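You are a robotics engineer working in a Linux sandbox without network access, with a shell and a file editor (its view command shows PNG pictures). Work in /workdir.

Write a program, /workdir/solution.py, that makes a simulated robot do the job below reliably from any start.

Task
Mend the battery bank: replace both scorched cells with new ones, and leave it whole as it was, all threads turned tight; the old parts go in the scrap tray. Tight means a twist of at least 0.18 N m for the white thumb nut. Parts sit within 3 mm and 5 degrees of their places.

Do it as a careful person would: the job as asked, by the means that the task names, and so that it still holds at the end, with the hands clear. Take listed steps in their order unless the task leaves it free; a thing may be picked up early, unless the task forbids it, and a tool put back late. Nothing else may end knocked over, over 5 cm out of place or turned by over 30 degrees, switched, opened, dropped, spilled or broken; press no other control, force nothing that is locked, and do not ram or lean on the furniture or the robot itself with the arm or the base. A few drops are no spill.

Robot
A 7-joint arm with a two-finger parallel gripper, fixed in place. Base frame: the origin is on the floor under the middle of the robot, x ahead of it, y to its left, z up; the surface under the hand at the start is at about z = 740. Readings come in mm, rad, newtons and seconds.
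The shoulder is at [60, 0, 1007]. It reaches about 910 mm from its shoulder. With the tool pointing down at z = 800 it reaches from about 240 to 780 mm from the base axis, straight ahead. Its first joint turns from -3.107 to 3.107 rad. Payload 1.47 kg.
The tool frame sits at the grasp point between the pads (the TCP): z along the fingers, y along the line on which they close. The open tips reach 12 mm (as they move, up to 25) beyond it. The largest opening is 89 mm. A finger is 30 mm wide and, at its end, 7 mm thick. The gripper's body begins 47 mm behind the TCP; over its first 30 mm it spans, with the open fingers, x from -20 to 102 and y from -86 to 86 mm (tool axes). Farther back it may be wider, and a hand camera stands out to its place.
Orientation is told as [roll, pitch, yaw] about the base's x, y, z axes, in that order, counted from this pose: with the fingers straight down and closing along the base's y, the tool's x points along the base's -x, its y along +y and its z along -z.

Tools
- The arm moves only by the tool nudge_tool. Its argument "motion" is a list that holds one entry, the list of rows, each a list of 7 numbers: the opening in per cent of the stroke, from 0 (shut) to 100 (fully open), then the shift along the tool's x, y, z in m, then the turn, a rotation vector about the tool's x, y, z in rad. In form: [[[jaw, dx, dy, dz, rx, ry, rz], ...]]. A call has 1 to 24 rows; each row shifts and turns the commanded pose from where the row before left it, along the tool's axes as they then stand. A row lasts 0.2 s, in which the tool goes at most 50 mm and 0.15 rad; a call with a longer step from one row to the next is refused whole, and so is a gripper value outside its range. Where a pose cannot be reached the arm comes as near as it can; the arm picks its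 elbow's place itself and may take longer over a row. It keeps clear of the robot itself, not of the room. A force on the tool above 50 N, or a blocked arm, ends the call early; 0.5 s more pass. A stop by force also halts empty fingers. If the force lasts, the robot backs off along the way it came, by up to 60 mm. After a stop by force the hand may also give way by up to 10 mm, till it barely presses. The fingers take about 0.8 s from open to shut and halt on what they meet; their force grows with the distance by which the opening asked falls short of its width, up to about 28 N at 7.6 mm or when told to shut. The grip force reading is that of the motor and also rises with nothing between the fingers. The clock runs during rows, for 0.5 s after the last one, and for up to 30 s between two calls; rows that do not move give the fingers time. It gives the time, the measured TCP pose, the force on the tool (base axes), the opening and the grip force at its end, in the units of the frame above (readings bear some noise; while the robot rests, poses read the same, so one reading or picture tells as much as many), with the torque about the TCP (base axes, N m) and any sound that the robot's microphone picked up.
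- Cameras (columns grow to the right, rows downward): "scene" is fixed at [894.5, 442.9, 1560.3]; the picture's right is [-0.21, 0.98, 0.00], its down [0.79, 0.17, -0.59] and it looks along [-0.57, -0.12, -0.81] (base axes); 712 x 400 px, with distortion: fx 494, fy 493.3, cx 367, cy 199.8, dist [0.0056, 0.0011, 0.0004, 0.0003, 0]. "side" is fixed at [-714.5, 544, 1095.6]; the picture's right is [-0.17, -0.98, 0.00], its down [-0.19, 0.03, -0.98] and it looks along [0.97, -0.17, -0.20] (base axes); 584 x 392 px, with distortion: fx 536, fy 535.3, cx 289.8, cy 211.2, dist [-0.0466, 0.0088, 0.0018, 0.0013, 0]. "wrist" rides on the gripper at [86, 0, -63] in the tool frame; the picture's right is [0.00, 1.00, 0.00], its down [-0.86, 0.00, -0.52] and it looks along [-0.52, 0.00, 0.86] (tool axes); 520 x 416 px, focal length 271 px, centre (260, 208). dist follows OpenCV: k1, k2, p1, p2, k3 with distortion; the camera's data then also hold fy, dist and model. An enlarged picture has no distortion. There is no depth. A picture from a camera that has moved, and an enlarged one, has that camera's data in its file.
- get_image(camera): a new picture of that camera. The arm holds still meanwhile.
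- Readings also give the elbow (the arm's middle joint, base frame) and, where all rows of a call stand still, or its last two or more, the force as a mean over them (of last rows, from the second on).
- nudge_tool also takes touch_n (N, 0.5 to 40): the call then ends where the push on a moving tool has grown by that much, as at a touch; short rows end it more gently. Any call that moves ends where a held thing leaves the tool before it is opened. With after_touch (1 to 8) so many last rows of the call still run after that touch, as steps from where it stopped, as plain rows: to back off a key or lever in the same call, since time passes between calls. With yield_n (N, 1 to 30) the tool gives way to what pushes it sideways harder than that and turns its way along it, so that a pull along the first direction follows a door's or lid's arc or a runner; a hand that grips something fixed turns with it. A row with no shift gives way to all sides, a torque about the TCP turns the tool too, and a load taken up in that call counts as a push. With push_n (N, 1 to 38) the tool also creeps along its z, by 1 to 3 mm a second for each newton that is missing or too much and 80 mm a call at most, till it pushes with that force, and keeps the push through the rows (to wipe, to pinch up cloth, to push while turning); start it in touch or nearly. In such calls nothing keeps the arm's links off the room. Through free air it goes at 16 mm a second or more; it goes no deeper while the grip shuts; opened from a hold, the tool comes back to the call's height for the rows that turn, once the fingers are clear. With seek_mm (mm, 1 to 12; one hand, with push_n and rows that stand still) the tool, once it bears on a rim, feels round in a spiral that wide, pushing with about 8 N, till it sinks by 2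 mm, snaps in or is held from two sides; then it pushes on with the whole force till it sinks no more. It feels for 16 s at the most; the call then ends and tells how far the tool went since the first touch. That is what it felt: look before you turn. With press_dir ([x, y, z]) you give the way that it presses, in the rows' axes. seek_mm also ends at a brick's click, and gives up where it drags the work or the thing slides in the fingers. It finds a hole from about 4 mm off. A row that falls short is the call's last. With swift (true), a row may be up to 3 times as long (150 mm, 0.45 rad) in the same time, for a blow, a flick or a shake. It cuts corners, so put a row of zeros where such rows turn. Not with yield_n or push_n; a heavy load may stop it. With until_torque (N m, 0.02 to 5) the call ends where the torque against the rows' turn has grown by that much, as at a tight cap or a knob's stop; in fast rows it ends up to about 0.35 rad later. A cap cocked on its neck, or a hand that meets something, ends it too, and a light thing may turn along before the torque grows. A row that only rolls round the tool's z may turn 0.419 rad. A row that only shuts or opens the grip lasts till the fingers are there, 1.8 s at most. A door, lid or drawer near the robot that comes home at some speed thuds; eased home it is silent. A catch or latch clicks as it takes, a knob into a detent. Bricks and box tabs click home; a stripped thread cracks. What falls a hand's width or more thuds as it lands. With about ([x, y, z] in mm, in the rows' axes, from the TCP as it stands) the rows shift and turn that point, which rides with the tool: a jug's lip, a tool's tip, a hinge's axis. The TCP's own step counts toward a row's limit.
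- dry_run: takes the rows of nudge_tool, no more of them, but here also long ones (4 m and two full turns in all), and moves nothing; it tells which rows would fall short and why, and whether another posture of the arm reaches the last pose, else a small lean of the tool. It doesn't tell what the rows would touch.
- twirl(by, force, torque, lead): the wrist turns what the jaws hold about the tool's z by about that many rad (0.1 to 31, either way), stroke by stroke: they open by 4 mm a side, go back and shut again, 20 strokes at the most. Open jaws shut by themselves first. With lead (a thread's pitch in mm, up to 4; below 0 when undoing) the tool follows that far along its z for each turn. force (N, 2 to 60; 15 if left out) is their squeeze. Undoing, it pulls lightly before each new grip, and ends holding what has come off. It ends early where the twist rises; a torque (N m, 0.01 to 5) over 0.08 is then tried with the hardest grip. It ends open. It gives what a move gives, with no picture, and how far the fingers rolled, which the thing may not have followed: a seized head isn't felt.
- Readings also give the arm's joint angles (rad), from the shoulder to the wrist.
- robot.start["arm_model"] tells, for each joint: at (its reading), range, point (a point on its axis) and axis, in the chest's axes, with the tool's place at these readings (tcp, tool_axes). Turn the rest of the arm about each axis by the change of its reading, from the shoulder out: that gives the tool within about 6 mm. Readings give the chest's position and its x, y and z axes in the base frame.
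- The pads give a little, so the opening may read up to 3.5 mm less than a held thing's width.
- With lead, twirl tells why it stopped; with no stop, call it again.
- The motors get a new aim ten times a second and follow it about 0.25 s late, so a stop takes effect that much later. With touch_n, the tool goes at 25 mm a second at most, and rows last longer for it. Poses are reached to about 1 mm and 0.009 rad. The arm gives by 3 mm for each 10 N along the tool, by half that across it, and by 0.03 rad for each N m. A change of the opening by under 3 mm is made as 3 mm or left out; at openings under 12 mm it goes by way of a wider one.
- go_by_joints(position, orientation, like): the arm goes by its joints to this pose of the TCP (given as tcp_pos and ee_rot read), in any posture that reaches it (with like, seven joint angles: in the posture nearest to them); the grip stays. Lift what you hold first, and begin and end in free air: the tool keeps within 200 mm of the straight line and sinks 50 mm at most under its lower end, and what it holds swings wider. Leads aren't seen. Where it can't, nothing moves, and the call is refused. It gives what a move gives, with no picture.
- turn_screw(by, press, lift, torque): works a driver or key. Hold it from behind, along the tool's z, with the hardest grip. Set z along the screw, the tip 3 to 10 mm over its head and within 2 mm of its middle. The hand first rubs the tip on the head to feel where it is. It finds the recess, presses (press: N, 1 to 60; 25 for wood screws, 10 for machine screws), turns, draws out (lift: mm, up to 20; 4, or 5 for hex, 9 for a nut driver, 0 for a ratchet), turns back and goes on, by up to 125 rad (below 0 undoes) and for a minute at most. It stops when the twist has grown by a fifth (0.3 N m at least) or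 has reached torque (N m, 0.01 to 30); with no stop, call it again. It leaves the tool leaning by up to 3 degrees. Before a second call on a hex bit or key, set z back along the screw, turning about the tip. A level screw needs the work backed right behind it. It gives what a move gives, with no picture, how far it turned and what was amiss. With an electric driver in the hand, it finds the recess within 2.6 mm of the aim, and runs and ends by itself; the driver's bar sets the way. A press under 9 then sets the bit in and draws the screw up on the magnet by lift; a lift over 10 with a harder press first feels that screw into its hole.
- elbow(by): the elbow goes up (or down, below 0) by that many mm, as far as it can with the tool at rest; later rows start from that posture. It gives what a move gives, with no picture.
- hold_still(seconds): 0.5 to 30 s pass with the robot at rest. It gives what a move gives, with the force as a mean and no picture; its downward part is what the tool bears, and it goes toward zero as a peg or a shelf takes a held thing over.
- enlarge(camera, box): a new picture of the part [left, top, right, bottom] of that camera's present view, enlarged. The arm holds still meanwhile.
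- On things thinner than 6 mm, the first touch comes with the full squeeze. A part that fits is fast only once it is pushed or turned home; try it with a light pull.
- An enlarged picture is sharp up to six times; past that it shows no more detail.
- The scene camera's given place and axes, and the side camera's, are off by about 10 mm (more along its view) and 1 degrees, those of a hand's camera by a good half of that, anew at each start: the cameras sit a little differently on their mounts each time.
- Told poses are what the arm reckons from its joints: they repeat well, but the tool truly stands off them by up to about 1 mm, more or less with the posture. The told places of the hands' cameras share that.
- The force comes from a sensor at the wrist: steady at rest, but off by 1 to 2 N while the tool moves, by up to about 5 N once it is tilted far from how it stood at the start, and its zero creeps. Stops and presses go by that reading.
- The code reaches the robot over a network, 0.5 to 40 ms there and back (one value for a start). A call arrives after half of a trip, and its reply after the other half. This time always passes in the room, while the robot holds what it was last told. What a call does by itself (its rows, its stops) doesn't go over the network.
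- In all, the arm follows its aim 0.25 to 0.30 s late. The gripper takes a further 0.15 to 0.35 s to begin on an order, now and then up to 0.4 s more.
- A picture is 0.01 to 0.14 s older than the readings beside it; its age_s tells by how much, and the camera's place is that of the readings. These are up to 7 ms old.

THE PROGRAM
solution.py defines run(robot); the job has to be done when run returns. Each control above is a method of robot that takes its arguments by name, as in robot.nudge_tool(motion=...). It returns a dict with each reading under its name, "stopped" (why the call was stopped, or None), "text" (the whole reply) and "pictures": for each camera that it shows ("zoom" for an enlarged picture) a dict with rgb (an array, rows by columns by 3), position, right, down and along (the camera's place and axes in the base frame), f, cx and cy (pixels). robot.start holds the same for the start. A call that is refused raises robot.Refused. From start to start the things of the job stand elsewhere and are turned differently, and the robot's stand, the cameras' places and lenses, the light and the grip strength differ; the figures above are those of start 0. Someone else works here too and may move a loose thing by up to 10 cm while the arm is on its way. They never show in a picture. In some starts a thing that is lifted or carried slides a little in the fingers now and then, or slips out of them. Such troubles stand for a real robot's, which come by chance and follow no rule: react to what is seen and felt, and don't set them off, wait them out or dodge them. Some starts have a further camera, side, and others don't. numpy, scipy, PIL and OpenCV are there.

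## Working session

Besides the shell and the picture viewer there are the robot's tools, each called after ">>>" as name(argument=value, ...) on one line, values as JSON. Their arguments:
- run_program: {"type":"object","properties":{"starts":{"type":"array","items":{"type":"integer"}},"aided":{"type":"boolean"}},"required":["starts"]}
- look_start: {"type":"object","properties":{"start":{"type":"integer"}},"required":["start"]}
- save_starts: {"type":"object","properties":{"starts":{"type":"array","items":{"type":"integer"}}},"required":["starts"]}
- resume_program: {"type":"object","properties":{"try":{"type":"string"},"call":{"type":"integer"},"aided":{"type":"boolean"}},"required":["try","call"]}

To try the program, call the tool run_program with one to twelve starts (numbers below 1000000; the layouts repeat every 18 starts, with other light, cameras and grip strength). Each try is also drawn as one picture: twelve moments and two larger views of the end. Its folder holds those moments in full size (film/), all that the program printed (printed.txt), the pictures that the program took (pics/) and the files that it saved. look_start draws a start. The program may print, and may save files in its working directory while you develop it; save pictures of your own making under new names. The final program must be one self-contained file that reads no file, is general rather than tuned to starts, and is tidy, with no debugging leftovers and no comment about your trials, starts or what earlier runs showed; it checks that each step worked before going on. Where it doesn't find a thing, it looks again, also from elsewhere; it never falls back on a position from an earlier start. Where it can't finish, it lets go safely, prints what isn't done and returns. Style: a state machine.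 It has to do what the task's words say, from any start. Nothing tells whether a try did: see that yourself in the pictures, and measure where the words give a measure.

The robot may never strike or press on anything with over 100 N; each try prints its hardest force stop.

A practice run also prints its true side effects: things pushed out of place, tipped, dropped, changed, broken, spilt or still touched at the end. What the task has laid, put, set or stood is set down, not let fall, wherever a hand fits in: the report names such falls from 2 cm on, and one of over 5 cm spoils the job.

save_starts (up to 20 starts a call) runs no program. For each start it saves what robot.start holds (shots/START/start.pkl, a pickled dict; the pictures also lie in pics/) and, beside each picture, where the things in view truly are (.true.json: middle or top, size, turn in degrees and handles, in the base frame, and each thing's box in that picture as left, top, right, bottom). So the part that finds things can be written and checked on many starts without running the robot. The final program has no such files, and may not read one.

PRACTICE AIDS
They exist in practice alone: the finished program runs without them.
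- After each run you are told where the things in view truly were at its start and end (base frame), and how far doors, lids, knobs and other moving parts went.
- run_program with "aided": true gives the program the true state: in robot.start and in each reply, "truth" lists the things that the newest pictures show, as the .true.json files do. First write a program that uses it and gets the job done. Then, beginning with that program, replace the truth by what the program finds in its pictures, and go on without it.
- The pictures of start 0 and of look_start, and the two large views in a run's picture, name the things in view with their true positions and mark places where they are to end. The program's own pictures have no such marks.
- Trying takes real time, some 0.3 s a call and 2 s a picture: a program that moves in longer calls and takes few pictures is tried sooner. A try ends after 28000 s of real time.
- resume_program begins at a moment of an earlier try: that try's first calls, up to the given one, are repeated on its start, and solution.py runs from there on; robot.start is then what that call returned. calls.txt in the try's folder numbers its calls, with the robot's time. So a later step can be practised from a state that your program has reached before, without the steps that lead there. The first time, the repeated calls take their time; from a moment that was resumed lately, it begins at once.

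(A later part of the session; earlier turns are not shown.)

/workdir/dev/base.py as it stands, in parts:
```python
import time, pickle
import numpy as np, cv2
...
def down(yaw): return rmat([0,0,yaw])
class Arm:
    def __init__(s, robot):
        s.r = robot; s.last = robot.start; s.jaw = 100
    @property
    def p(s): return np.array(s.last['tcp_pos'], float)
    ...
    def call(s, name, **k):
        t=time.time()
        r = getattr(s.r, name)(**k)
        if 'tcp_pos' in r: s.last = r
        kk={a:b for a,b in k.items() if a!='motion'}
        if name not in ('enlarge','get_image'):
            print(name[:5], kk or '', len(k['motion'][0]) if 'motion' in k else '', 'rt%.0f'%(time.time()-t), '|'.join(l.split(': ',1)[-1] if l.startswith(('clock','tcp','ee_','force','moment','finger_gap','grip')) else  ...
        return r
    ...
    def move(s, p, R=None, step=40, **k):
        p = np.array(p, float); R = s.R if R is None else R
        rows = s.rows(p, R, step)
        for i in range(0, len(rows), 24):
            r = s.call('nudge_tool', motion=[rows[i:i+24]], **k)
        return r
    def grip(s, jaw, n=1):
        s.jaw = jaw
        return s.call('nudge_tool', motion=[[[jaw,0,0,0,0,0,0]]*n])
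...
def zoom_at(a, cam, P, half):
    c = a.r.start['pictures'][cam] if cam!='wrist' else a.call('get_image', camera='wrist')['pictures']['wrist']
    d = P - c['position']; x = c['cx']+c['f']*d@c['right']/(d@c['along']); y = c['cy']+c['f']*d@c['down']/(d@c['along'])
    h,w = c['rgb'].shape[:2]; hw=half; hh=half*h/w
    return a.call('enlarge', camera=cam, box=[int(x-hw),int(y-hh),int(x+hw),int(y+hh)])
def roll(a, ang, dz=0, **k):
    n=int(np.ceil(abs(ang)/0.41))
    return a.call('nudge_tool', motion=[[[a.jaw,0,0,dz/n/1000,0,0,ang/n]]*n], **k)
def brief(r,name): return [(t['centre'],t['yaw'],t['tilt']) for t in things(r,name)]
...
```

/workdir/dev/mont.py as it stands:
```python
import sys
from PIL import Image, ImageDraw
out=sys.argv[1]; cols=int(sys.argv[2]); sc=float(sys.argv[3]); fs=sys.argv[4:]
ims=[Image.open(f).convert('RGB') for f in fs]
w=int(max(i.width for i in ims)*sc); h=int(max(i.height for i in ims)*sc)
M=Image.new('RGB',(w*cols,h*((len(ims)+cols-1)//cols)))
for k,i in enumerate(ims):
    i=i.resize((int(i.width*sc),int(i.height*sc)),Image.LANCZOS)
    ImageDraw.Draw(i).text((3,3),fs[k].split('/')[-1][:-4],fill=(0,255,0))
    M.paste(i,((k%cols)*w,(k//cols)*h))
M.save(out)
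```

>>> run_program(starts=[0], aided=true)

```text
start 0: the program ran to its end; ended at 111 s after 72 calls; force stops 0; side effects: bank nut is still touched; picture: runs/004_start0/film.png
truly, at the start (base frame, mm): blue cell middle [378.0, 470.0, 798.0], turned -45.0 degrees; blue cell middle [566.0, 353.0, 772.0], turned 104.0 degrees; blue cell middle [414.0, 433.0, 798.0], turned -45.0 degrees; blue cell middle [433.0, 414.0, 798.0], turned -45.0 degrees; blue cell middle [622.0, 177.0, 772.0], turned 6.0 degrees; blue cell middle [470.0, 378.0, 798.0], turned -45.0 degrees; orange contact lid middle [424.0, 424.0, 844.0], turned -45.0 degrees; white thumb nut middle [354.0, 493.0, 846.0], turned -45.0 degrees; white thumb nut middle [493.0, 354.0, 846.0], turned -45.0 degrees; scorched cell middle [396.0, 451.0, 798.0], turned -45.0 degrees; scorched cell middle [451.0, 396.0, 798.0], turned -45.0 degrees; scrap tray top [268.0, 579.0, 744.0], turned -45.0 degrees; scrap tray middle [268.0, 579.0, 755.0], turned -45.0 degrees; white patch lead middle [47.0, 631.0, 742.0]; battery bank case middle [424.0, 424.0, 795.0], turned -45.0 degrees; yellow patch lead middle [125.0, 709.0, 742.0]
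truly, at the end (base frame, mm): blue cell middle [377.0, 470.0, 798.0], turned -45.0 degrees; blue cell middle [566.0, 353.0, 772.0], turned 104.0 degrees; blue cell middle [414.0, 433.0, 798.0], turned -45.0 degrees; blue cell middle [432.0, 415.0, 798.0], turned -45.0 degrees; blue cell middle [622.0, 177.0, 772.0], turned 6.0 degrees; blue cell middle [469.0, 378.0, 798.0], turned -45.0 degrees; orange contact lid middle [423.0, 424.0, 844.0], turned -45.0 degrees; white thumb nut middle [353.0, 494.0, 878.0], turned -87.0 degrees; white thumb nut middle [492.0, 355.0, 846.0], turned -45.0 degrees; scorched cell middle [395.0, 452.0, 798.0], turned -45.0 degrees; scorched cell middle [450.0, 397.0, 798.0], turned -45.0 degrees; scrap tray top [268.0, 579.0, 744.0], turned -45.0 degrees; battery bank case middle [423.0, 424.0, 795.0], turned -45.0 degrees; scrap tray middle [268.0, 579.0, 755.0], turned -45.0 degrees; leaflet middle [645.0, 570.0, 873.0], turned -55.0 degrees; yellow patch lead middle [125.0, 709.0, 742.0]
n the tool changed by as much as was asked; the commanded pose now lies on the row's line,as far along as the tool got q7 -1.922 q3 0.218
rose 0.0 stopped in row 4: the force on the tool changed by as much as was asked; the commanded pose now lies on the row's line, as far along as the tool got
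nudge  1 rt1 90.0|[354.3,493.1,872.0]|[0.0,-0.004,-0.11]|[0.1,-3.8,0.0]|[0.1,0.01,-0.01]|25.6|27.8 q7 -1.922 q3 0.218
nudge  1 rt1 91.1|[354.2,493.9,872.2]|[0.001,-0.004,-0.11]|[0.2,-0.7,0.1]|[0.11,0.01,0.0]|38.4|0.0 q7 -1.922 q3 0.218
nudge  10 rt2 93.7|[353.5,493.9,872.1]|[0.0,-0.003,2.236]|[0.1,-0.4,-0.2]|[0.05,0.0,-0.01]|38.4|0.1 q7 1.792 q3 -0.415
[([354.0, 493.0, 852.0], -176.0, 0), ([492.0, 355.0, 846.0], -45.0, 0)] [([423.0, 424.0, 795.0], -45.0, 0)]
nudge  1 rt1 95.0|[353.2,493.8,872.4]|[0.0,-0.003,2.236]|[-0.8,-1.1,0.3]|[0.04,0.02,-0.02]|26.0|27.8 q7 1.792 q3 -0.414
nudge  10 rt4 97.5|[354.7,493.0,873.0]|[-0.002,0.0,-0.11]|[2.6,-1.3,0.0]|[0.05,-0.07,-0.01]|26.0|28.1 q7 -1.923 q3 0.222
nudge {'touch_n': 3} 4 rt2 98.9|[354.7,493.2,874.6]|[-0.002,0.002,-0.112]|[1.1,-1.0,0.0]|[0.07,-0.04,-0.01]|26.0|28.3|stopped in row 4: the force on the tool changed by as much as was asked; the commanded pose now lies on the row's line,as far along as the tool got q7 -1.922 q3 0.223
rose 1.6000000000000227 stopped in row 4: the force on the tool changed by as much as was asked; the commanded pose now lies on the row's line, as far along as the tool got
nudge  1 rt1 99.7|[354.7,493.1,872.9]|[-0.004,0.0,-0.114]|[2.5,-1.7,-0.4]|[0.05,-0.05,0.0]|26.0|28.3 q7 -1.918 q3 0.222
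nudge  1 rt1 100.8|[353.5,493.9,873.1]|[-0.004,0.0,-0.114]|[0.1,-0.6,0.1]|[0.09,0.0,-0.01]|38.8|0.0 q7 -1.916 q3 0.223
nudge  10 rt2 103.3|[353.9,493.5,872.7]|[0.002,-0.002,2.24]|[-0.1,-0.7,0.0]|[0.08,-0.04,0.0]|38.8|0.1 q7 1.791 q3 -0.41
[([353.0, 494.0, 852.0], 47.0, 0), ([492.0, 355.0, 846.0], -45.0, 0)] [([423.0, 424.0, 795.0], -45.0, 0)]
nudge  1 rt1 104.5|[353.8,493.6,873.3]|[0.002,-0.002,2.241]|[0.0,-1.0,0.1]|[0.09,-0.01,0.0]|25.6|28.0 q7 1.791 q3 -0.408
nudge  10 rt5 107.8|[354.0,493.4,872.7]|[0.002,0.0,-0.115]|[0.2,-0.4,-0.3]|[0.05,0.0,0.0]|25.6|28.1 q7 -1.904 q3 0.262
nudge {'touch_n': 3} 4 rt2 109.9|[354.0,493.3,877.7]|[0.002,0.0,-0.115]|[0.2,-0.7,-0.1]|[0.09,0.03,0.0]|25.6|28.0 q7 -1.904 q3 0.264
rose 5.0 None
nudge  1 rt1 110.7|[353.6,493.5,898.0]|[0.002,0.0,-0.115]|[0.2,-0.5,-0.4]|[0.07,0.01,0.0]|25.6|27.8 q7 -1.923 q3 0.223
[([353.0, 494.0, 878.0], -87.0, 0), ([492.0, 355.0, 846.0], -45.0, 0)]
```

```bash
cd /workdir; d=$(ls -d runs/* | tail -1); cut -c1-260 $d/printed.txt | head -24; grep -E '^rose|^\[' $d/printed.txt | cut -c1-200; python3 dev/mont.py /tmp/m.png 3 1 $(ls $d/pics/*zoom.png | grep -v 000_)
```

```text
nudge  7 rt1 2.1|[355.3,492.6,900.0]|[0.0,0.0,-0.784]|[-0.3,-0.4,-0.1]|[0.05,-0.05,0.0]|88.7|0.2 q7 -1.36 q3 -0.105
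nudge  1 rt1 3.4|[353.9,492.8,899.7]|[0.0,0.0,-0.786]|[-0.1,-0.2,0.1]|[0.03,-0.03,0.0]|38.4|0.0 q7 -1.354 q3 -0.103
nudge  8 rt1 5.6|[354.4,493.3,900.0]|[0.0,-0.003,2.239]|[-0.1,-0.1,0.2]|[0.02,-0.02,0.01]|38.4|0.1 q7 1.716 q3 -0.656
nudge  1 rt1 6.5|[354.8,491.8,867.6]|[0.0,0.003,2.243]|[-0.1,-0.1,0.0]|[0.01,-0.01,0.01]|38.4|0.0 q7 1.698 q3 -0.63
nudge  1 rt0 7.2|[354.5,493.0,866.5]|[0.0,0.003,2.243]|[0.0,-0.2,0.1]|[0.03,-0.01,0.0]|38.4|0.1 q7 1.7 q3 -0.628
nudge  1 rt1 8.3|[353.3,493.9,866.3]|[0.0,0.003,2.243]|[0.4,0.8,0.2]|[0.04,-0.03,0.06]|25.6|27.6 q7 1.702 q3 -0.628
nudge  10 rt5 10.9|[356.5,492.4,866.9]|[-0.002,-0.005,-0.107]|[4.0,-1.1,-0.6]|[0.1,-0.02,-0.03]|25.6|27.7 q7 -1.991 q3 0.023
nudge {'touch_n': 3} 4 rt2 12.2|[356.1,492.1,866.9]|[-0.002,-0.005,-0.105]|[1.8,-2.0,0.2]|[0.05,-0.04,0.01]|25.6|27.5|stopped in row 4: the force on the tool changed by as much as was asked; the commanded pose now lies on the row's line,as far along as the too
rose 0.0 stopped in row 4: the force on the tool changed by as much as was asked; the commanded pose now lies on the row's line, as far along as the tool got
nudge  1 rt1 13.0|[356.0,492.2,866.9]|[-0.003,-0.007,-0.106]|[3.8,-1.9,-0.1]|[-0.08,-0.08,-0.01]|25.6|27.4 q7 -1.988 q3 0.024
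nudge  1 rt2 14.5|[356.0,492.3,867.0]|[-0.004,-0.007,-0.101]|[-0.1,-0.3,-0.1]|[0.04,-0.02,0.01]|38.4|0.1 q7 -1.991 q3 0.026
nudge  10 rt1 17.1|[353.9,493.6,866.5]|[0.002,0.002,2.241]|[-0.1,-0.4,-0.1]|[0.05,-0.03,0.0]|38.4|0.0 q7 1.709 q3 -0.614
[([354.0, 493.0, 847.0], -179.0, 0), ([493.0, 354.0, 846.0], -45.0, 0)] [([423.0, 423.0, 795.0], -45.0, 0)]
nudge  1 rt2 18.4|[353.8,493.2,866.7]|[0.002,0.002,2.239]|[-1.5,-1.7,0.0]|[0.01,0.0,0.0]|25.6|28.3 q7 1.709 q3 -0.614
nudge  10 rt5 21.0|[355.0,492.1,867.2]|[-0.002,-0.007,-0.112]|[1.7,-3.4,-0.7]|[0.02,-0.02,-0.01]|25.6|28.2 q7 -1.97 q3 0.061
nudge {'touch_n': 3} 4 rt2 22.2|[354.9,492.2,867.1]|[-0.004,-0.007,-0.11]|[2.0,-2.1,0.1]|[-0.02,-0.01,0.02]|25.6|28.3|stopped in row 4: the force on the tool changed by as much as was asked; the commanded pose now lies on the row's line,as far along as the too
rose -0.10000000000002274 stopped in row 4: the force on the tool changed by as much as was asked; the commanded pose now lies on the row's line, as far along as the tool got
nudge  1 rt2 23.0|[354.9,492.2,867.1]|[-0.004,-0.007,-0.11]|[1.8,-2.2,0.1]|[-0.01,-0.03,0.01]|25.6|27.9 q7 -1.97 q3 0.063
nudge  1 rt1 24.1|[353.7,494.0,867.4]|[0.004,0.004,-0.11]|[0.0,-0.2,0.0]|[0.03,-0.02,0.01]|38.4|0.1 q7 -1.977 q3 0.068
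nudge  10 rt1 26.7|[354.2,494.0,867.4]|[0.002,0.002,2.234]|[0.0,-0.1,-0.1]|[-0.01,-0.02,0.0]|38.4|0.1 q7 1.737 q3 -0.559
[([354.0, 493.0, 848.0], 46.0, 0), ([493.0, 354.0, 846.0], -45.0, 0)] [([423.0, 424.0, 795.0], -45.0, 0)]
nudge  1 rt2 28.0|[353.4,493.3,867.6]|[0.003,0.002,2.241]|[-1.6,-2.0,0.7]|[0.03,0.06,-0.02]|25.6|27.4 q7 1.733 q3 -0.557
nudge  10 rt5 30.6|[355.1,492.5,868.1]|[0.0,-0.004,-0.112]|[1.3,-3.6,0.6]|[0.1,0.04,-0.02]|25.6|27.8 q7 -1.974 q3 0.063
nudge {'touch_n': 3} 4 rt2 31.9|[355.1,492.4,868.1]|[0.0,-0.004,-0.114]|[2.1,-2.1,-0.2]|[0.09,0.04,0.01]|25.6|27.9|stopped in row 4: the force on the tool changed by as much as was asked; the commanded pose now lies on the row's line,as far along as the tool g
rose 0.0 stopped in row 4: the force on the tool changed by as much as was asked; the commanded pose now lies on the row's line, as far along as the tool got
[([354.0, 493.0, 847.0], -179.0, 0), ([493.0, 354.0, 846.0], -45.0, 0)] [([423.0, 423.0, 795.0], -45.0, 0)]
rose -0.10000000000002274 stopped in row 4: the force on the tool changed by as much as was asked; the commanded pose now lies on the row's line, as far along as the tool got
[([354.0, 493.0, 848.0], 46.0, 0), ([493.0, 354.0, 846.0], -45.0, 0)] [([423.0, 424.0, 795.0], -45.0, 0)]
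rose 0.0 stopped in row 4: the force on the tool changed by as much as was asked; the commanded pose now lies on the row's line, as far along as the tool got
[([354.0, 493.0, 848.0], -89.0, 0), ([493.0, 354.0, 846.0], -45.0, 0)] [([423.0, 424.0, 795.0], -45.0, 0)]
rose 0.0 stopped in row 3: the force on the tool changed by as much as was asked; the commanded pose now lies on the row's line, as far along as the tool got
[([354.0, 493.0, 849.0], 137.0, 0), ([493.0, 354.0, 846.0], -45.0, 0)] [([423.0, 424.0, 795.0], -45.0, 0)]
rose 0.0 stopped in row 4: the force on the tool changed by as much as was asked; the commanded pose now lies on the row's line, as far along as the tool got
[([354.0, 493.0, 850.0], 3.0, 0), ([493.0, 355.0, 846.0], -45.0, 0)] [([423.0, 424.0, 795.0], -45.0, 0)]
rose 0.0 stopped in row 4: the force on the tool changed by as much as was asked; the commanded pose now lies on the row's line, as far along as the tool got
[([354.0, 493.0, 850.0], -132.0, 0), ([492.0, 355.0, 846.0], -45.0, 0)] [([423.0, 424.0, 795.0], -45.0, 0)]
rose 0.0 stopped in row 4: the force on the tool changed by as much as was asked; the commanded pose now lies on the row's line, as far along as the tool got
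[([354.0, 493.0, 851.0], 93.0, 0), ([492.0, 355.0, 846.0], -45.0, 0)] [([423.0, 424.0, 795.0], -45.0, 0)]
rose 0.0 stopped in row 4: the force on the tool changed by as much as was asked; the commanded pose now lies on the row's line, as far along as the tool got
[([354.0, 493.0, 851.0], -41.0, 0), ([492.0, 355.0, 846.0], -45.0, 0)] [([423.0, 424.0, 795.0], -45.0, 0)]
rose 0.0 stopped in row 4: the force on the tool changed by as much as was asked; the commanded pose now lies on the row's line, as far along as the tool got
[([354.0, 493.0, 852.0], -176.0, 0), ([492.0, 355.0, 846.0], -45.0, 0)] [([423.0, 424.0, 795.0], -45.0, 0)]
rose 1.6000000000000227 stopped in row 4: the force on the tool changed by as much as was asked; the commanded pose now lies on the row's line, as far along as the tool got
[([353.0, 494.0, 852.0], 47.0, 0), ([492.0, 355.0, 846.0], -45.0, 0)] [([423.0, 424.0, 795.0], -45.0, 0)]
rose 5.0 None
[([353.0, 494.0, 878.0], -87.0, 0), ([492.0, 355.0, 846.0], -45.0, 0)]
```

View /tmp/m.png

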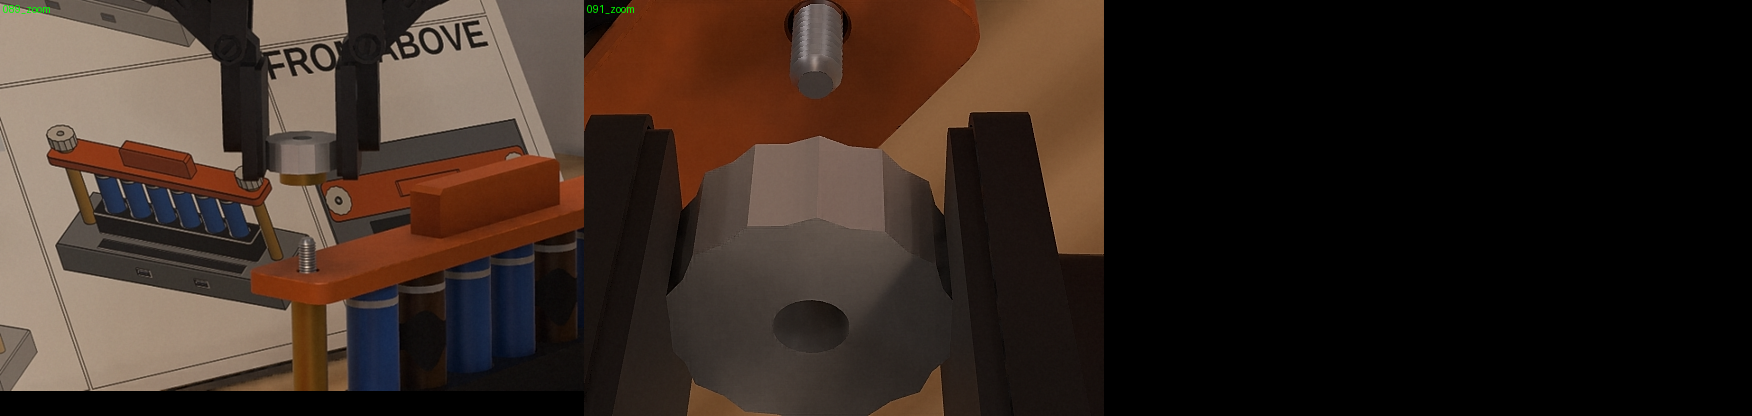

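```bash
cd /workdir; python3 - <<'EOF'
s=open('dev/base.py').read()
s=s.replace("import time, pickle","import time, pickle, builtins\nLOG=open('log.txt','w')\ndef print(*a): builtins.print(*a, file=LOG, flush=True)")
s=s.replace(".replace(', ',','),",".replace(', ',',').replace(\"; the commanded pose now lies on the row's line,as far along as the tool got\",'').replace('the force on the tool changed by as much as was asked','touch'),")
s=s.replace("s.r = robot; s.last = robot.start; s.jaw = 100","s.r = robot; s.last = robot.start; s.jaw = 100 if robot.start['grip_force']<5 else 0; s.cams={c:pickle.load(open('/workdir/shots/0/start.pkl','rb'))['pictures'][c] for c in ('side','scene')} if False else {}")
s=s.replace("c = a.r.start['pictures'][cam] if cam!='wrist' else a.call('get_image', camera='wrist')['pictures']['wrist']","c = a.call('get_image', camera=cam)['pictures'][cam]")
s+='''
def unscrew(a,N):
    a.move(N + Z*900)
    a.grip(43)
    roll(a, 1.9-a.last['joint angles'][6])
    R=down(a.last['ee_rot'][2])
    a.move(N + Z*867, R)
    for i in range(14):
        a.grip(0)
        roll(a,-3.93,-0.625)
        if i>=9:
            z=a.p[2]
            r=a.call('nudge_tool', motion=[[[0,0,0,-0.001,0,0,0]]*8], touch_n=5)
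            if not r['stopped']: break
            a.call('nudge_tool', motion=[[[0,0,0,(a.p[2]-z)/1000,0,0,0]]])
        a.grip(43)
        roll(a,3.93)
    a.move(a.p+Z*20)
'''
open('dev/base.py','w').write(s)
EOF
cat dev/base.py - > solution.py <<'EOF'
def run(robot):
    a = Arm(robot); a.last=robot.hold_still(seconds=0.5); a.jaw=0
    c = np.array([423.,424,0.]); u=np.array([-1,1,0])/2**.5; v=np.array([1,1,0])/2**.5
    R=down(np.radians(-45))
    P=c+u*98-v*100
    a.move(P+Z*900,R)
    for i in range(3): a.grip(0)
    a.call('hold_still',seconds=2)
    a.call('hold_still',seconds=2)
    for i in range(6): a.call('nudge_tool', motion=[[[0,0.0003,0,0,0,0,0]]])
    for i in range(6): a.call('nudge_tool', motion=[[[0,-0.0003,0,0,0,0,0]]+[[0]*7]*3])
    for i in range(4): a.move(P+Z*900,R); print(a.p-P)
    a.move(P+Z*775,R)
    a.move(P+Z*760,R,step=2,touch_n=3)
    a.grip(50)
    zoom_at(a,'side',P+Z*750,49)
    a.move(P+Z*900,R)
    N=c-u*98
    unscrew(a,N)
    P=c+u*40-v*100
    a.move(P+Z*900,R)
    a.move(P+Z*775,R)
    a.move(P+Z*760,R,step=2,touch_n=3)
    a.grip(50)
    a.move(P+Z*920,R)
    a.move(c+Z*920,R)
    a.call('get_image', camera='wrist')
    a.move(c+Z*867,R)
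    a.grip(0)
    zoom_at(a,'wrist',c+Z*850,200)
    a.move(c+Z*900,R,step=5,touch_n=10)
    zoom_at(a,'wrist',c+Z*870,200)
    zoom_at(a,'side',c+Z*850,70)
    print(brief(a.last,'orange contact lid'),brief(a.last,'white thumb nut'))
EOF
```

```text
(no output)
```

>>> resume_program(try="004_start0", call=72, aided=true)

```text
start 0: the program crashed; ended at 235 s after 84 calls; force stops 0; side effects: bank lid is still touched; picture: runs/005_start0/film.png
truly, at the start (base frame, mm): blue cell middle [378.0, 470.0, 798.0], turned -45.0 degrees; blue cell middle [566.0, 353.0, 772.0], turned 104.0 degrees; blue cell middle [414.0, 433.0, 798.0], turned -45.0 degrees; blue cell middle [433.0, 414.0, 798.0], turned -45.0 degrees; blue cell middle [622.0, 177.0, 772.0], turned 6.0 degrees; blue cell middle [470.0, 378.0, 798.0], turned -45.0 degrees; orange contact lid middle [424.0, 424.0, 844.0], turned -45.0 degrees; white thumb nut middle [354.0, 493.0, 846.0], turned -45.0 degrees; white thumb nut middle [493.0, 354.0, 846.0], turned -45.0 degrees; scorched cell middle [396.0, 451.0, 798.0], turned -45.0 degrees; scorched cell middle [451.0, 396.0, 798.0], turned -45.0 degrees; scrap tray top [268.0, 579.0, 744.0], turned -45.0 degrees; scrap tray middle [268.0, 579.0, 755.0], turned -45.0 degrees; white patch lead middle [47.0, 631.0, 742.0]; battery bank case middle [424.0, 424.0, 795.0], turned -45.0 degrees; yellow patch lead middle [125.0, 709.0, 742.0]
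truly, at the end (base frame, mm): blue cell middle [377.0, 470.0, 798.0], turned -45.0 degrees; blue cell middle [566.0, 353.0, 772.0], turned 104.0 degrees; blue cell middle [413.0, 433.0, 798.0], turned -45.0 degrees; blue cell middle [432.0, 415.0, 798.0], turned -45.0 degrees; blue cell middle [622.0, 177.0, 772.0], turned 6.0 degrees; blue cell middle [469.0, 378.0, 798.0], turned -45.0 degrees; orange contact lid middle [423.0, 424.0, 844.0], turned -45.0 degrees; white thumb nut middle [283.0, 423.0, 747.0], turned -126.0 degrees; white thumb nut middle [325.0, 382.0, 747.0], turned 28.0 degrees; scorched cell middle [395.0, 452.0, 798.0], turned -45.0 degrees; scorched cell middle [450.0, 396.0, 798.0], turned -45.0 degrees; scrap tray top [268.0, 579.0, 744.0], turned -45.0 degrees; battery bank case middle [423.0, 424.0, 795.0], turned -45.0 degrees; scrap tray middle [268.0, 579.0, 755.0], turned -45.0 degrees; cell holder middle [579.0, 268.0, 750.0], turned -45.0 degrees; leaflet middle [645.0, 570.0, 873.0], turned -55.0 degrees
Traceback (most recent call last):
  File "solution.py", line 102, in run
    zoom_at(a,'wrist',c+Z*850,200)
    ~~~~~~~^^^^^^^^^^^^^^^^^^^^^^^
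  File "solution.py", line 49, in zoom_at
    return a.call('enlarge', camera=cam, box=[int(x-hw),int(y-hh),int(x+hw),int(y+hh)])
           ~~~~~~^^^^^^^^^^^^^^^^^^^^^^^^^^^^^^^^^^^^^^^^^^^^^^^^^^^^^^^^^^^^^^^^^^^^^^
  File "solution.py", line 19, in call
    r = getattr(s.r, name)(**k)
Refused: 445 is not a number from 0 to 416
```

```bash
cd /workdir; d=$(ls -d runs/* | tail -1); ls $d; cut -c1-200 $d/log.txt | head -32; tail -14 $d/log.txt | cut -c1-200; python3 dev/mont.py /tmp/m.png 3 1 $(ls $d/pics/*zoom.png | tail -4)
```

```text
calls.txt
film
film.png
log.txt
pics
printed.txt
solution.py
nudge  5 rt2 113.3|[283.4,421.9,899.6]|[-0.002,-0.004,-0.78]|[0.1,-0.5,-0.3]|[0.07,0.01,-0.01]|25.6|28.2 q7 -1.255 q3 0.195
nudge  1 rt1 114.1|[283.4,421.7,899.6]|[-0.002,-0.004,-0.778]|[0.1,-0.4,-0.1]|[0.07,0.0,0.0]|25.6|27.3 q7 -1.258 q3 0.195
nudge  1 rt1 114.8|[283.4,421.8,899.6]|[-0.002,-0.004,-0.778]|[0.1,-0.5,-0.1]|[0.07,0.0,-0.01]|25.6|28.3 q7 -1.258 q3 0.195
nudge  1 rt1 115.6|[283.4,421.8,899.5]|[-0.002,-0.004,-0.778]|[0.1,-0.5,-0.1]|[0.08,0.0,-0.01]|25.6|27.5 q7 -1.258 q3 0.195
hold_ {'seconds': 2}  rt2 118.1|[283.4,421.8,899.5]|[-0.002,-0.004,-0.778]|[0.1,-0.6,-0.1]|[0.09,0.01,0.0]|25.6|27.8 q7 -1.258 q3 0.195
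hold_ {'seconds': 2}  rt2 120.6|[283.4,421.8,899.5]|[-0.002,-0.004,-0.778]|[0.1,-0.6,-0.2]|[0.09,0.01,-0.01]|25.6|27.7 q7 -1.258 q3 0.195
nudge  1 rt1 121.3|[283.4,421.8,899.5]|[-0.002,-0.004,-0.778]|[0.1,-0.6,-0.1]|[0.08,0.0,0.0]|25.6|27.7 q7 -1.258 q3 0.195
nudge  1 rt1 122.1|[283.4,422.8,899.6]|[-0.002,-0.004,-0.778]|[0.0,-0.6,-0.2]|[0.09,0.0,-0.01]|25.6|27.7 q7 -1.255 q3 0.195
nudge  1 rt1 122.8|[283.4,422.6,899.5]|[-0.002,-0.004,-0.778]|[0.0,-0.6,-0.2]|[0.09,0.0,0.0]|25.6|28.0 q7 -1.257 q3 0.195
nudge  1 rt1 123.6|[282.0,422.4,899.5]|[-0.002,-0.004,-0.778]|[0.2,-0.6,-0.1]|[0.09,0.02,0.0]|25.6|28.1 q7 -1.255 q3 0.197
nudge  1 rt1 124.3|[282.2,422.4,899.6]|[-0.002,-0.004,-0.778]|[0.1,-0.5,-0.1]|[0.07,0.0,0.0]|25.6|28.2 q7 -1.255 q3 0.197
nudge  1 rt1 125.1|[282.3,423.7,899.4]|[-0.002,-0.004,-0.778]|[0.2,-0.8,-0.2]|[0.11,0.02,0.0]|25.6|27.4 q7 -1.253 q3 0.197
nudge  4 rt1 126.4|[282.4,423.6,899.4]|[-0.002,-0.004,-0.778]|[0.1,-0.7,-0.2]|[0.1,0.01,0.0]|25.6|27.8 q7 -1.253 q3 0.197
nudge  4 rt1 127.8|[282.3,422.3,899.4]|[-0.002,-0.004,-0.778]|[0.2,-0.7,-0.2]|[0.11,0.01,0.0]|25.6|27.9 q7 -1.255 q3 0.197
nudge  4 rt1 129.1|[282.3,422.4,899.4]|[-0.002,-0.004,-0.778]|[0.2,-0.8,-0.2]|[0.11,0.03,0.0]|25.6|27.8 q7 -1.255 q3 0.197
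nudge  4 rt1 130.5|[282.3,422.4,899.4]|[-0.002,-0.004,-0.778]|[0.3,-0.8,-0.3]|[0.12,0.03,-0.01]|25.6|28.0 q7 -1.255 q3 0.197
nudge  4 rt1 131.8|[283.5,422.5,899.3]|[-0.002,-0.004,-0.778]|[0.1,-0.7,-0.3]|[0.1,0.0,0.0]|25.6|27.8 q7 -1.257 q3 0.197
nudge  4 rt2 133.2|[283.5,422.5,899.3]|[-0.002,-0.004,-0.778]|[0.1,-0.6,-0.2]|[0.09,0.0,0.0]|25.6|28.1 q7 -1.257 q3 0.197
nudge  1 rt1 133.9|[283.3,422.2,900.3]|[0.002,0.003,-0.791]|[0.2,-0.6,0.0]|[0.09,0.01,0.01]|25.6|28.0 q7 -1.251 q3 0.195
[ 3.07142675e-01 -3.85786438e-01  9.00300000e+02]
nudge  1 rt1 134.7|[282.4,422.3,900.6]|[-0.002,-0.003,-0.782]|[0.3,-0.5,-0.3]|[0.07,0.02,0.0]|25.6|27.7 q7 -1.251 q3 0.197
[-5.92857325e-01 -2.85786438e-01  9.00600000e+02]
nudge  1 rt1 135.4|[283.5,422.8,899.2]|[0.004,0.003,-0.79]|[0.1,-0.8,-0.1]|[0.11,0.0,0.0]|25.6|27.4 q7 -1.25 q3 0.195
[5.07142675e-01 2.14213562e-01 8.99200000e+02]
nudge  1 rt1 136.2|[282.3,422.5,900.2]|[-0.002,-0.004,-0.782]|[0.2,-0.6,-0.2]|[0.08,0.02,0.0]|25.6|27.8 q7 -1.25 q3 0.197
[-6.92857325e-01 -8.57864376e-02  9.00200000e+02]
nudge  4 rt1 137.5|[283.5,423.6,775.6]|[-0.002,0.004,-0.782]|[0.3,-0.9,-0.6]|[0.12,0.03,0.0]|25.6|28.0 q7 -1.197 q3 0.187
nudge {'touch_n': 3} 8 rt2 139.2|[283.2,421.8,767.8]|[-0.004,0.003,-0.791]|[0.2,-0.5,0.2]|[0.06,0.02,0.01]|25.6|28.4|stopped in row 6: touch q7 -1.185 q3 0.183
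nudge  1 rt1 140.5|[282.9,423.0,767.8]|[-0.004,0.003,-0.791]|[0.2,-0.6,-0.2]|[0.08,0.02,0.01]|44.5|0.0 q7 -1.183 q3 0.183
nudge  4 rt1 141.9|[282.2,421.3,900.1]|[0.002,-0.002,-0.782]|[0.0,-0.7,-0.5]|[0.1,0.0,-0.01]|44.5|0.1 q7 -1.248 q3 0.237
nudge  6 rt1 143.7|[492.8,356.0,900.4]|[-0.002,0.0,-0.78]|[-0.1,-0.4,-0.2]|[0.07,-0.03,-0.01]|44.5|0.1 q7 -1.644 q3 0.103
nudge  1 rt1 144.8|[493.0,354.8,899.9]|[-0.002,-0.002,-0.782]|[0.1,-0.8,-0.4]|[0.11,0.01,0.01]|38.4|0.1 q7 -1.644 q3 0.101
nudge  1 rt1 214.8|[492.2,354.9,876.0]|[-0.002,-0.002,-0.394]|[0.2,-0.7,-0.3]|[0.1,0.02,0.0]|38.0|0.1 q7 -1.991 q3 0.208
nudge  10 rt2 217.5|[492.3,355.6,876.3]|[-0.004,0.003,1.957]|[0.3,-0.5,-0.4]|[0.1,0.02,0.0]|38.0|0.0 q7 1.744 q3 -0.415
nudge  1 rt1 218.8|[492.1,354.6,876.6]|[-0.005,0.002,1.953]|[-0.1,-0.5,-0.3]|[0.08,0.03,-0.01]|25.3|28.1 q7 1.745 q3 -0.415
nudge  10 rt4 221.4|[492.1,354.4,877.4]|[0.0,-0.003,-0.394]|[0.2,-0.6,-0.5]|[0.07,0.0,0.0]|25.3|27.7 q7 -1.997 q3 0.197
nudge {'touch_n': 5} 8 rt3 223.5|[492.1,354.4,885.3]|[0.0,-0.004,-0.398]|[0.0,-0.5,-0.6]|[0.07,-0.02,0.0]|25.3|27.9 q7 -1.995 q3 0.199
nudge  1 rt1 224.4|[492.2,354.7,905.6]|[0.002,-0.004,-0.398]|[0.3,-0.7,-0.5]|[0.08,0.03,0.01]|25.3|28.0 q7 -1.998 q3 0.204
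nudge  5 rt2 226.1|[323.3,381.3,899.8]|[-0.007,0.005,-0.778]|[0.4,-0.7,-0.3]|[0.09,0.05,0.0]|25.3|27.8 q7 -1.386 q3 0.302
nudge  4 rt1 227.4|[324.7,382.0,775.6]|[0.002,-0.002,-0.789]|[0.4,-0.4,-0.1]|[0.07,0.04,0.0]|25.3|27.9 q7 -1.269 q3 0.271
nudge {'touch_n': 3} 8 rt1 228.9|[325.3,381.5,771.9]|[0.002,-0.002,-0.789]|[0.1,-0.8,0.1]|[0.09,0.02,0.0]|25.3|28.5|stopped in row 5: touch q7 -1.285 q3 0.229
nudge  1 rt1 230.0|[325.3,381.5,771.9]|[0.002,-0.002,-0.789]|[0.2,-0.7,-0.1]|[0.1,0.01,0.0]|44.5|0.1 q7 -1.285 q3 0.229
nudge  4 rt1 231.5|[323.6,381.0,920.1]|[0.002,-0.002,-0.791]|[0.0,-0.7,-0.4]|[0.1,-0.02,-0.01]|44.5|0.1 q7 -1.375 q3 0.288
nudge  3 rt1 232.7|[422.7,425.1,919.4]|[0.0,-0.001,-0.78]|[0.3,-0.5,-0.3]|[0.09,0.02,0.01]|44.5|0.0 q7 -1.431 q3 0.25
nudge  2 rt1 233.6|[423.1,424.3,867.9]|[-0.002,0.002,-0.78]|[0.2,-0.3,0.3]|[0.05,0.01,0.01]|44.5|0.0 q7 -1.421 q3 0.246
nudge  1 rt1 235.0|[422.7,423.6,866.9]|[-0.004,0.002,-0.789]|[0.0,-1.0,-0.1]|[0.18,0.12,0.05]|14.1|27.5 q7 -1.412 q3 0.244
```

View /tmp/m.png

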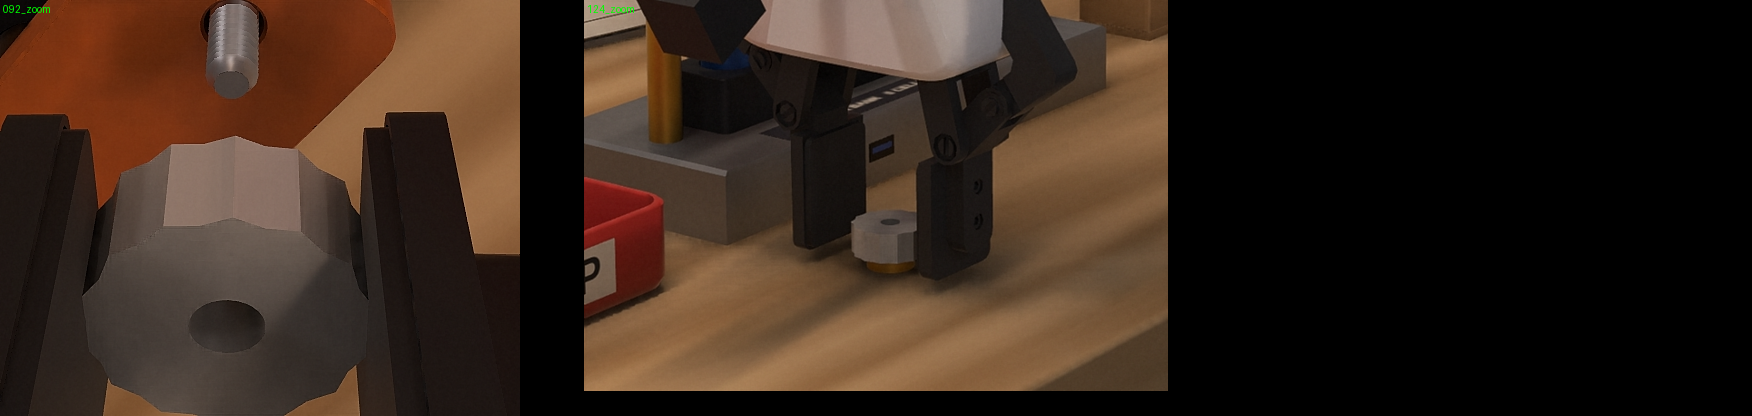

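```bash
cd /workdir; d=runs/005_start0; sed -n 62,78p $d/log.txt | cut -c1-170; tail -3 $d/calls.txt; python3 - <<'EOF'
s=open('dev/base.py').read()
s=s.replace("    return a.call('enlarge', camera=cam, box=[int(x-hw)","    x=np.clip(x,hw,w-hw); y=np.clip(y,hh,h-hh)\n    return a.call('enlarge', camera=cam, box=[int(x-hw)")
open('dev/base.py','w').write(s)
EOF
cat dev/base.py - > solution.py <<'EOF'
def run(robot):
    a = Arm(robot); a.last=robot.hold_still(seconds=0.5); a.jaw=0
    c = np.array([422.7,424,0.]); u=np.array([-1,1,0])/2**.5; v=np.array([1,1,0])/2**.5
    R=down(np.radians(-45))
    print(robot.dry_run(motion=[[[0,0,0,-0.01,0,0,0]]]))
    print(robot.dry_run(motion=[[[0,0,0.6,0,0,0,0]]]))
    zoom_at(a,'wrist',c+Z*850,200)
    a.move(c+Z*905,R,step=5,touch_n=10)
    a.call('hold_still',seconds=1)
    zoom_at(a,'wrist',c+Z*870,200)
    zoom_at(a,'side',c+Z*850,70)
    P=c-v*100-u*105
    a.move(P+Z*905,R)
    a.move(P+Z*785,R)
    a.move(P+Z*760,R,step=2,touch_n=3)
    a.grip(45)
    print(brief(a.last,'orange contact lid'),brief(a.last,'white thumb nut'))
    a.move(P+Z*920,R)
    a.call('get_image', camera='wrist')
    P=c+u*39
    a.move(P+Z*920,R)
    zoom_at(a,'wrist',P+Z*831,100)
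    a.move(P+Z*830,R)
    a.grip(0)
    zoom_at(a,'wrist',P+Z*831,200)
    a.move(P+Z*880,R,step=3,touch_n=20)
    a.move(P+Z*910,R)
    zoom_at(a,'wrist',P+Z*800,200)
    zoom_at(a,'side',P+Z*830,70)
    P=c+u*220
    a.move(P+Z*910,R)
    a.move(P+Z*820,R)
    a.move(P+Z*790,R,step=2,touch_n=3)
    a.grip(45)
    a.move(P+Z*910,R)
    P=c+u*39
    a.move(P+Z*900-v*50,down(np.radians(30)))
    zoom_at(a,'wrist',P+Z*790,100)
    print(brief(a.last,'scorched cell'))
EOF
```

```text
nudge  10 rt2 201.8|[492.4,355.0,874.6]|[0.0,0.0,1.951]|[0.2,-0.1,-0.1]|[0.02,0.02,0.0]|38.0|0.0 q7 1.742 q3 -0.415
nudge  1 rt1 203.2|[492.2,354.2,874.7]|[0.0,0.0,1.953]|[0.2,-1.0,0.0]|[0.06,0.05,-0.02]|25.3|28.1 q7 1.74 q3 -0.415
nudge  10 rt4 205.7|[492.0,354.4,875.2]|[-0.002,-0.002,-0.398]|[-0.1,-1.4,-0.1]|[0.11,0.01,0.0]|25.3|27.7 q7 -1.99 q3 0.209
nudge  1 rt1 207.1|[492.1,354.5,875.2]|[-0.002,-0.002,-0.398]|[0.2,-0.6,-0.3]|[0.09,0.01,0.0]|38.4|0.1 q7 -1.99 q3 0.208
nudge  10 rt2 209.7|[491.9,354.4,875.0]|[0.0,-0.003,1.953]|[0.3,-0.9,-0.4]|[0.12,0.04,0.0]|38.4|0.0 q7 1.738 q3 -0.414
nudge  1 rt2 211.1|[492.2,354.8,875.5]|[0.0,-0.002,1.953]|[0.2,-0.6,-0.1]|[0.1,0.01,0.0]|26.0|28.0 q7 1.74 q3 -0.414
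nudge  10 rt4 213.7|[492.6,354.4,876.0]|[-0.002,-0.002,-0.396]|[1.1,-1.8,-0.3]|[0.05,0.01,-0.03]|26.0|27.5 q7 -1.991 q3 0.208
nudge  1 rt1 214.8|[492.2,354.9,876.0]|[-0.002,-0.002,-0.394]|[0.2,-0.7,-0.3]|[0.1,0.02,0.0]|38.0|0.1 q7 -1.991 q3 0.208
nudge  10 rt2 217.5|[492.3,355.6,876.3]|[-0.004,0.003,1.957]|[0.3,-0.5,-0.4]|[0.1,0.02,0.0]|38.0|0.0 q7 1.744 q3 -0.415
nudge  1 rt1 218.8|[492.1,354.6,876.6]|[-0.005,0.002,1.953]|[-0.1,-0.5,-0.3]|[0.08,0.03,-0.01]|25.3|28.1 q7 1.745 q3 -0.415
nudge  10 rt4 221.4|[492.1,354.4,877.4]|[0.0,-0.003,-0.394]|[0.2,-0.6,-0.5]|[0.07,0.0,0.0]|25.3|27.7 q7 -1.997 q3 0.197
nudge {'touch_n': 5} 8 rt3 223.5|[492.1,354.4,885.3]|[0.0,-0.004,-0.398]|[0.0,-0.5,-0.6]|[0.07,-0.02,0.0]|25.3|27.9 q7 -1.995 q3 0.199
nudge  1 rt1 224.4|[492.2,354.7,905.6]|[0.002,-0.004,-0.398]|[0.3,-0.7,-0.5]|[0.08,0.03,0.01]|25.3|28.0 q7 -1.998 q3 0.204
nudge  5 rt2 226.1|[323.3,381.3,899.8]|[-0.007,0.005,-0.778]|[0.4,-0.7,-0.3]|[0.09,0.05,0.0]|25.3|27.8 q7 -1.386 q3 0.302
nudge  4 rt1 227.4|[324.7,382.0,775.6]|[0.002,-0.002,-0.789]|[0.4,-0.4,-0.1]|[0.07,0.04,0.0]|25.3|27.9 q7 -1.269 q3 0.271
nudge {'touch_n': 3} 8 rt1 228.9|[325.3,381.5,771.9]|[0.002,-0.002,-0.789]|[0.1,-0.8,0.1]|[0.09,0.02,0.0]|25.3|28.5|stopped in row 5: touch q7 -1.285 q3 0.229
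nudge  1 rt1 230.0|[325.3,381.5,771.9]|[0.002,-0.002,-0.789]|[0.2,-0.7,-0.1]|[0.1,0.01,0.0]|44.5|0.1 q7 -1.285 q3 0.229
153 233.6 s nudge_tool
154 235.0 s nudge_tool
155 235.0 s get_image
```

>>> resume_program(try="005_start0", call=155, aided=true)

```text
start 0: the program ran to its end; ended at 270 s after 38 calls; force stops 0; side effects: none; picture: runs/006_start0/film.png
truly, at the start (base frame, mm): blue cell middle [378.0, 470.0, 798.0], turned -45.0 degrees; blue cell middle [566.0, 353.0, 772.0], turned 104.0 degrees; blue cell middle [414.0, 433.0, 798.0], turned -45.0 degrees; blue cell middle [433.0, 414.0, 798.0], turned -45.0 degrees; blue cell middle [622.0, 177.0, 772.0], turned 6.0 degrees; blue cell middle [470.0, 378.0, 798.0], turned -45.0 degrees; orange contact lid middle [424.0, 424.0, 844.0], turned -45.0 degrees; white thumb nut middle [354.0, 493.0, 846.0], turned -45.0 degrees; white thumb nut middle [493.0, 354.0, 846.0], turned -45.0 degrees; scorched cell middle [396.0, 451.0, 798.0], turned -45.0 degrees; scorched cell middle [451.0, 396.0, 798.0], turned -45.0 degrees; scrap tray top [268.0, 579.0, 744.0], turned -45.0 degrees; scrap tray middle [268.0, 579.0, 755.0], turned -45.0 degrees; white patch lead middle [47.0, 631.0, 742.0]; battery bank case middle [424.0, 424.0, 795.0], turned -45.0 degrees; yellow patch lead middle [125.0, 709.0, 742.0]
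truly, at the end (base frame, mm): blue cell middle [377.0, 470.0, 798.0], turned -45.0 degrees; blue cell middle [566.0, 353.0, 772.0], turned 104.0 degrees; blue cell middle [413.0, 433.0, 798.0], turned -45.0 degrees; blue cell middle [432.0, 415.0, 798.0], turned -45.0 degrees; blue cell middle [622.0, 177.0, 772.0], turned 6.0 degrees; blue cell middle [469.0, 378.0, 798.0], turned -45.0 degrees; orange contact lid middle [427.0, 279.0, 753.0], turned -45.0 degrees; white thumb nut middle [283.0, 423.0, 747.0], turned -126.0 degrees; white thumb nut middle [325.0, 382.0, 747.0], turned 28.0 degrees; scorched cell middle [274.0, 569.0, 753.0], turned -136.0 degrees; scorched cell middle [450.0, 396.0, 798.0], turned -45.0 degrees; scrap tray top [268.0, 579.0, 744.0], turned -45.0 degrees; battery bank case middle [423.0, 424.0, 795.0], turned -45.0 degrees; scrap tray middle [268.0, 579.0, 755.0], turned -45.0 degrees; cell holder middle [579.0, 268.0, 750.0], turned -45.0 degrees; leaflet middle [645.0, 570.0, 873.0], turned -55.0 degrees
```

```bash
cd /workdir; d=$(ls -d runs/* | tail -1); cut -c1-400 $d/log.txt | head -42;  python3 dev/mont.py /tmp/m.png 4 0.85 $(ls $d/pics/*zoom.png | tail -8)
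```

```text
{'stopped': None, 'text': 'every row is in reach', 'every row is in reach': '', 'truth': [{'name': 'blue cell', 'centre': [377.0, 470.0, 798.0], 'size': [18.0, 18.0, 65.0], 'yaw': -45.0, 'tilt': 0, 'foot_top_z': [766.0, 831.0]}, {'name': 'blue cell', 'centre': [566.0, 353.0, 772.0], 'size': [18.0, 18.0, 65.0], 'yaw': 104.0, 'tilt': 0, 'foot_top_z': [740.0, 805.0]}, {'name': 'blue cell', 'centre': 
{'stopped': None, 'text': 'would fall short: row 1 (row 1: the arm is stretched; short by 441.0 mm and 0.0 rad; no clear posture reaches the last pose from here)', 'would fall short': 'row 1 (row 1: the arm is stretched; short by 441.0 mm and 0.0 rad; no clear posture reaches the last pose from here)', 'truth': [{'name': 'blue cell', 'centre': [377.0, 470.0, 798.0], 'size': [18.0, 18.0, 65.0], 'ya
nudge {'touch_n': 10} 8 rt3 238.3|[422.9,423.4,905.4]|[-0.002,0.002,-0.778]|[0.1,-0.7,-1.2]|[0.1,0.01,-0.01]|14.1|28.2 q7 -1.433 q3 0.258
hold_ {'seconds': 1}  rt1 239.8|[422.7,423.5,905.3]|[-0.004,0.002,-0.778]|[0.0,-0.6,-1.2]|[0.1,0.0,0.0]|14.1|27.9 q7 -1.431 q3 0.258
nudge  4 rt1 241.2|[425.6,278.9,903.9]|[0.007,0.004,-0.784]|[0.2,-0.7,-1.1]|[0.1,0.01,0.01]|14.1|27.8 q7 -1.703 q3 0.201
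nudge  3 rt1 242.4|[427.0,279.1,785.1]|[0.002,-0.003,-0.785]|[0.3,-0.6,-1.0]|[0.09,0.02,0.01]|14.1|27.8 q7 -1.648 q3 0.138
nudge {'touch_n': 3} 13 rt2 244.2|[427.2,279.1,776.1]|[0.002,-0.002,-0.785]|[0.5,-0.4,-0.1]|[0.15,0.09,-0.01]|14.1|27.7|stopped in row 7: touch q7 -1.646 q3 0.138
nudge  1 rt1 245.6|[427.2,279.1,776.1]|[0.002,-0.002,-0.785]|[0.3,-0.6,-0.3]|[0.08,0.03,0.01]|40.5|0.1 q7 -1.646 q3 0.138
[([427.0, 279.0, 753.0], -45.0, 0)] [([283.0, 423.0, 747.0], -126.0, 0), ([325.0, 382.0, 747.0], 28.0, 0)]
nudge  4 rt2 247.2|[426.2,279.1,920.1]|[-0.002,0.002,-0.792]|[0.0,-0.3,-0.2]|[0.05,-0.02,0.0]|40.5|0.0 q7 -1.695 q3 0.175
nudge  5 rt1 248.8|[394.5,451.7,919.4]|[0.0,-0.002,-0.787]|[0.2,-0.2,-0.3]|[0.05,0.02,0.0]|40.5|0.0 q7 -1.342 q3 0.297
nudge  3 rt1 250.8|[395.4,450.9,831.0]|[0.0,-0.002,-0.787]|[0.3,-0.4,-0.2]|[0.06,0.02,0.0]|40.5|0.1 q7 -1.311 q3 0.281
nudge  1 rt2 252.9|[395.8,450.9,831.1]|[0.002,-0.002,-0.787]|[0.7,-1.1,1.6]|[0.06,-0.02,-0.01]|18.4|27.3 q7 -1.309 q3 0.281
nudge {'touch_n': 20} 17 rt5 256.9|[394.2,452.3,879.7]|[-0.005,0.0,-0.778]|[0.3,-0.5,-1.0]|[0.07,0.03,-0.01]|18.4|28.0 q7 -1.332 q3 0.304
nudge  1 rt1 257.8|[395.3,452.1,910.3]|[0.006,0.002,-0.787]|[0.3,-0.4,-0.6]|[0.05,0.03,0.0]|18.4|28.2 q7 -1.337 q3 0.312
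nudge  5 rt2 260.2|[267.0,579.4,910.4]|[-0.002,0.0,-0.785]|[0.2,-0.6,-0.7]|[0.08,0.02,-0.01]|18.4|28.5 q7 -1.016 q3 0.333
nudge  3 rt2 261.5|[266.5,578.7,819.8]|[-0.004,0.0,-0.785]|[0.3,-0.6,-0.7]|[0.09,0.03,0.0]|18.4|27.6 q7 -0.988 q3 0.314
nudge {'touch_n': 3} 15 rt2 264.2|[267.6,579.5,804.1]|[-0.004,0.0,-0.785]|[0.3,-0.6,0.0]|[0.08,0.01,0.0]|18.4|28.1|stopped in row 10: touch q7 -0.983 q3 0.309
nudge  1 rt2 266.3|[267.8,579.5,802.7]|[-0.004,0.0,-0.785]|[0.4,-0.6,-0.3]|[0.08,0.04,0.01]|40.1|0.0 q7 -0.981 q3 0.309
nudge  3 rt1 267.6|[266.6,579.3,910.3]|[0.005,0.002,-0.785]|[0.2,-0.6,-0.1]|[0.09,0.01,0.0]|40.1|0.0 q7 -1.007 q3 0.353
nudge  10 rt2 270.1|[359.0,416.5,900.2]|[-0.005,-0.004,0.525]|[-0.2,0.0,-0.3]|[0.0,-0.04,0.01]|40.1|0.1 q7 -2.604 q3 0.538
[([274.0, 569.0, 753.0], -136.0, 90), ([450.0, 396.0, 798.0], -45.0, 0)]
```

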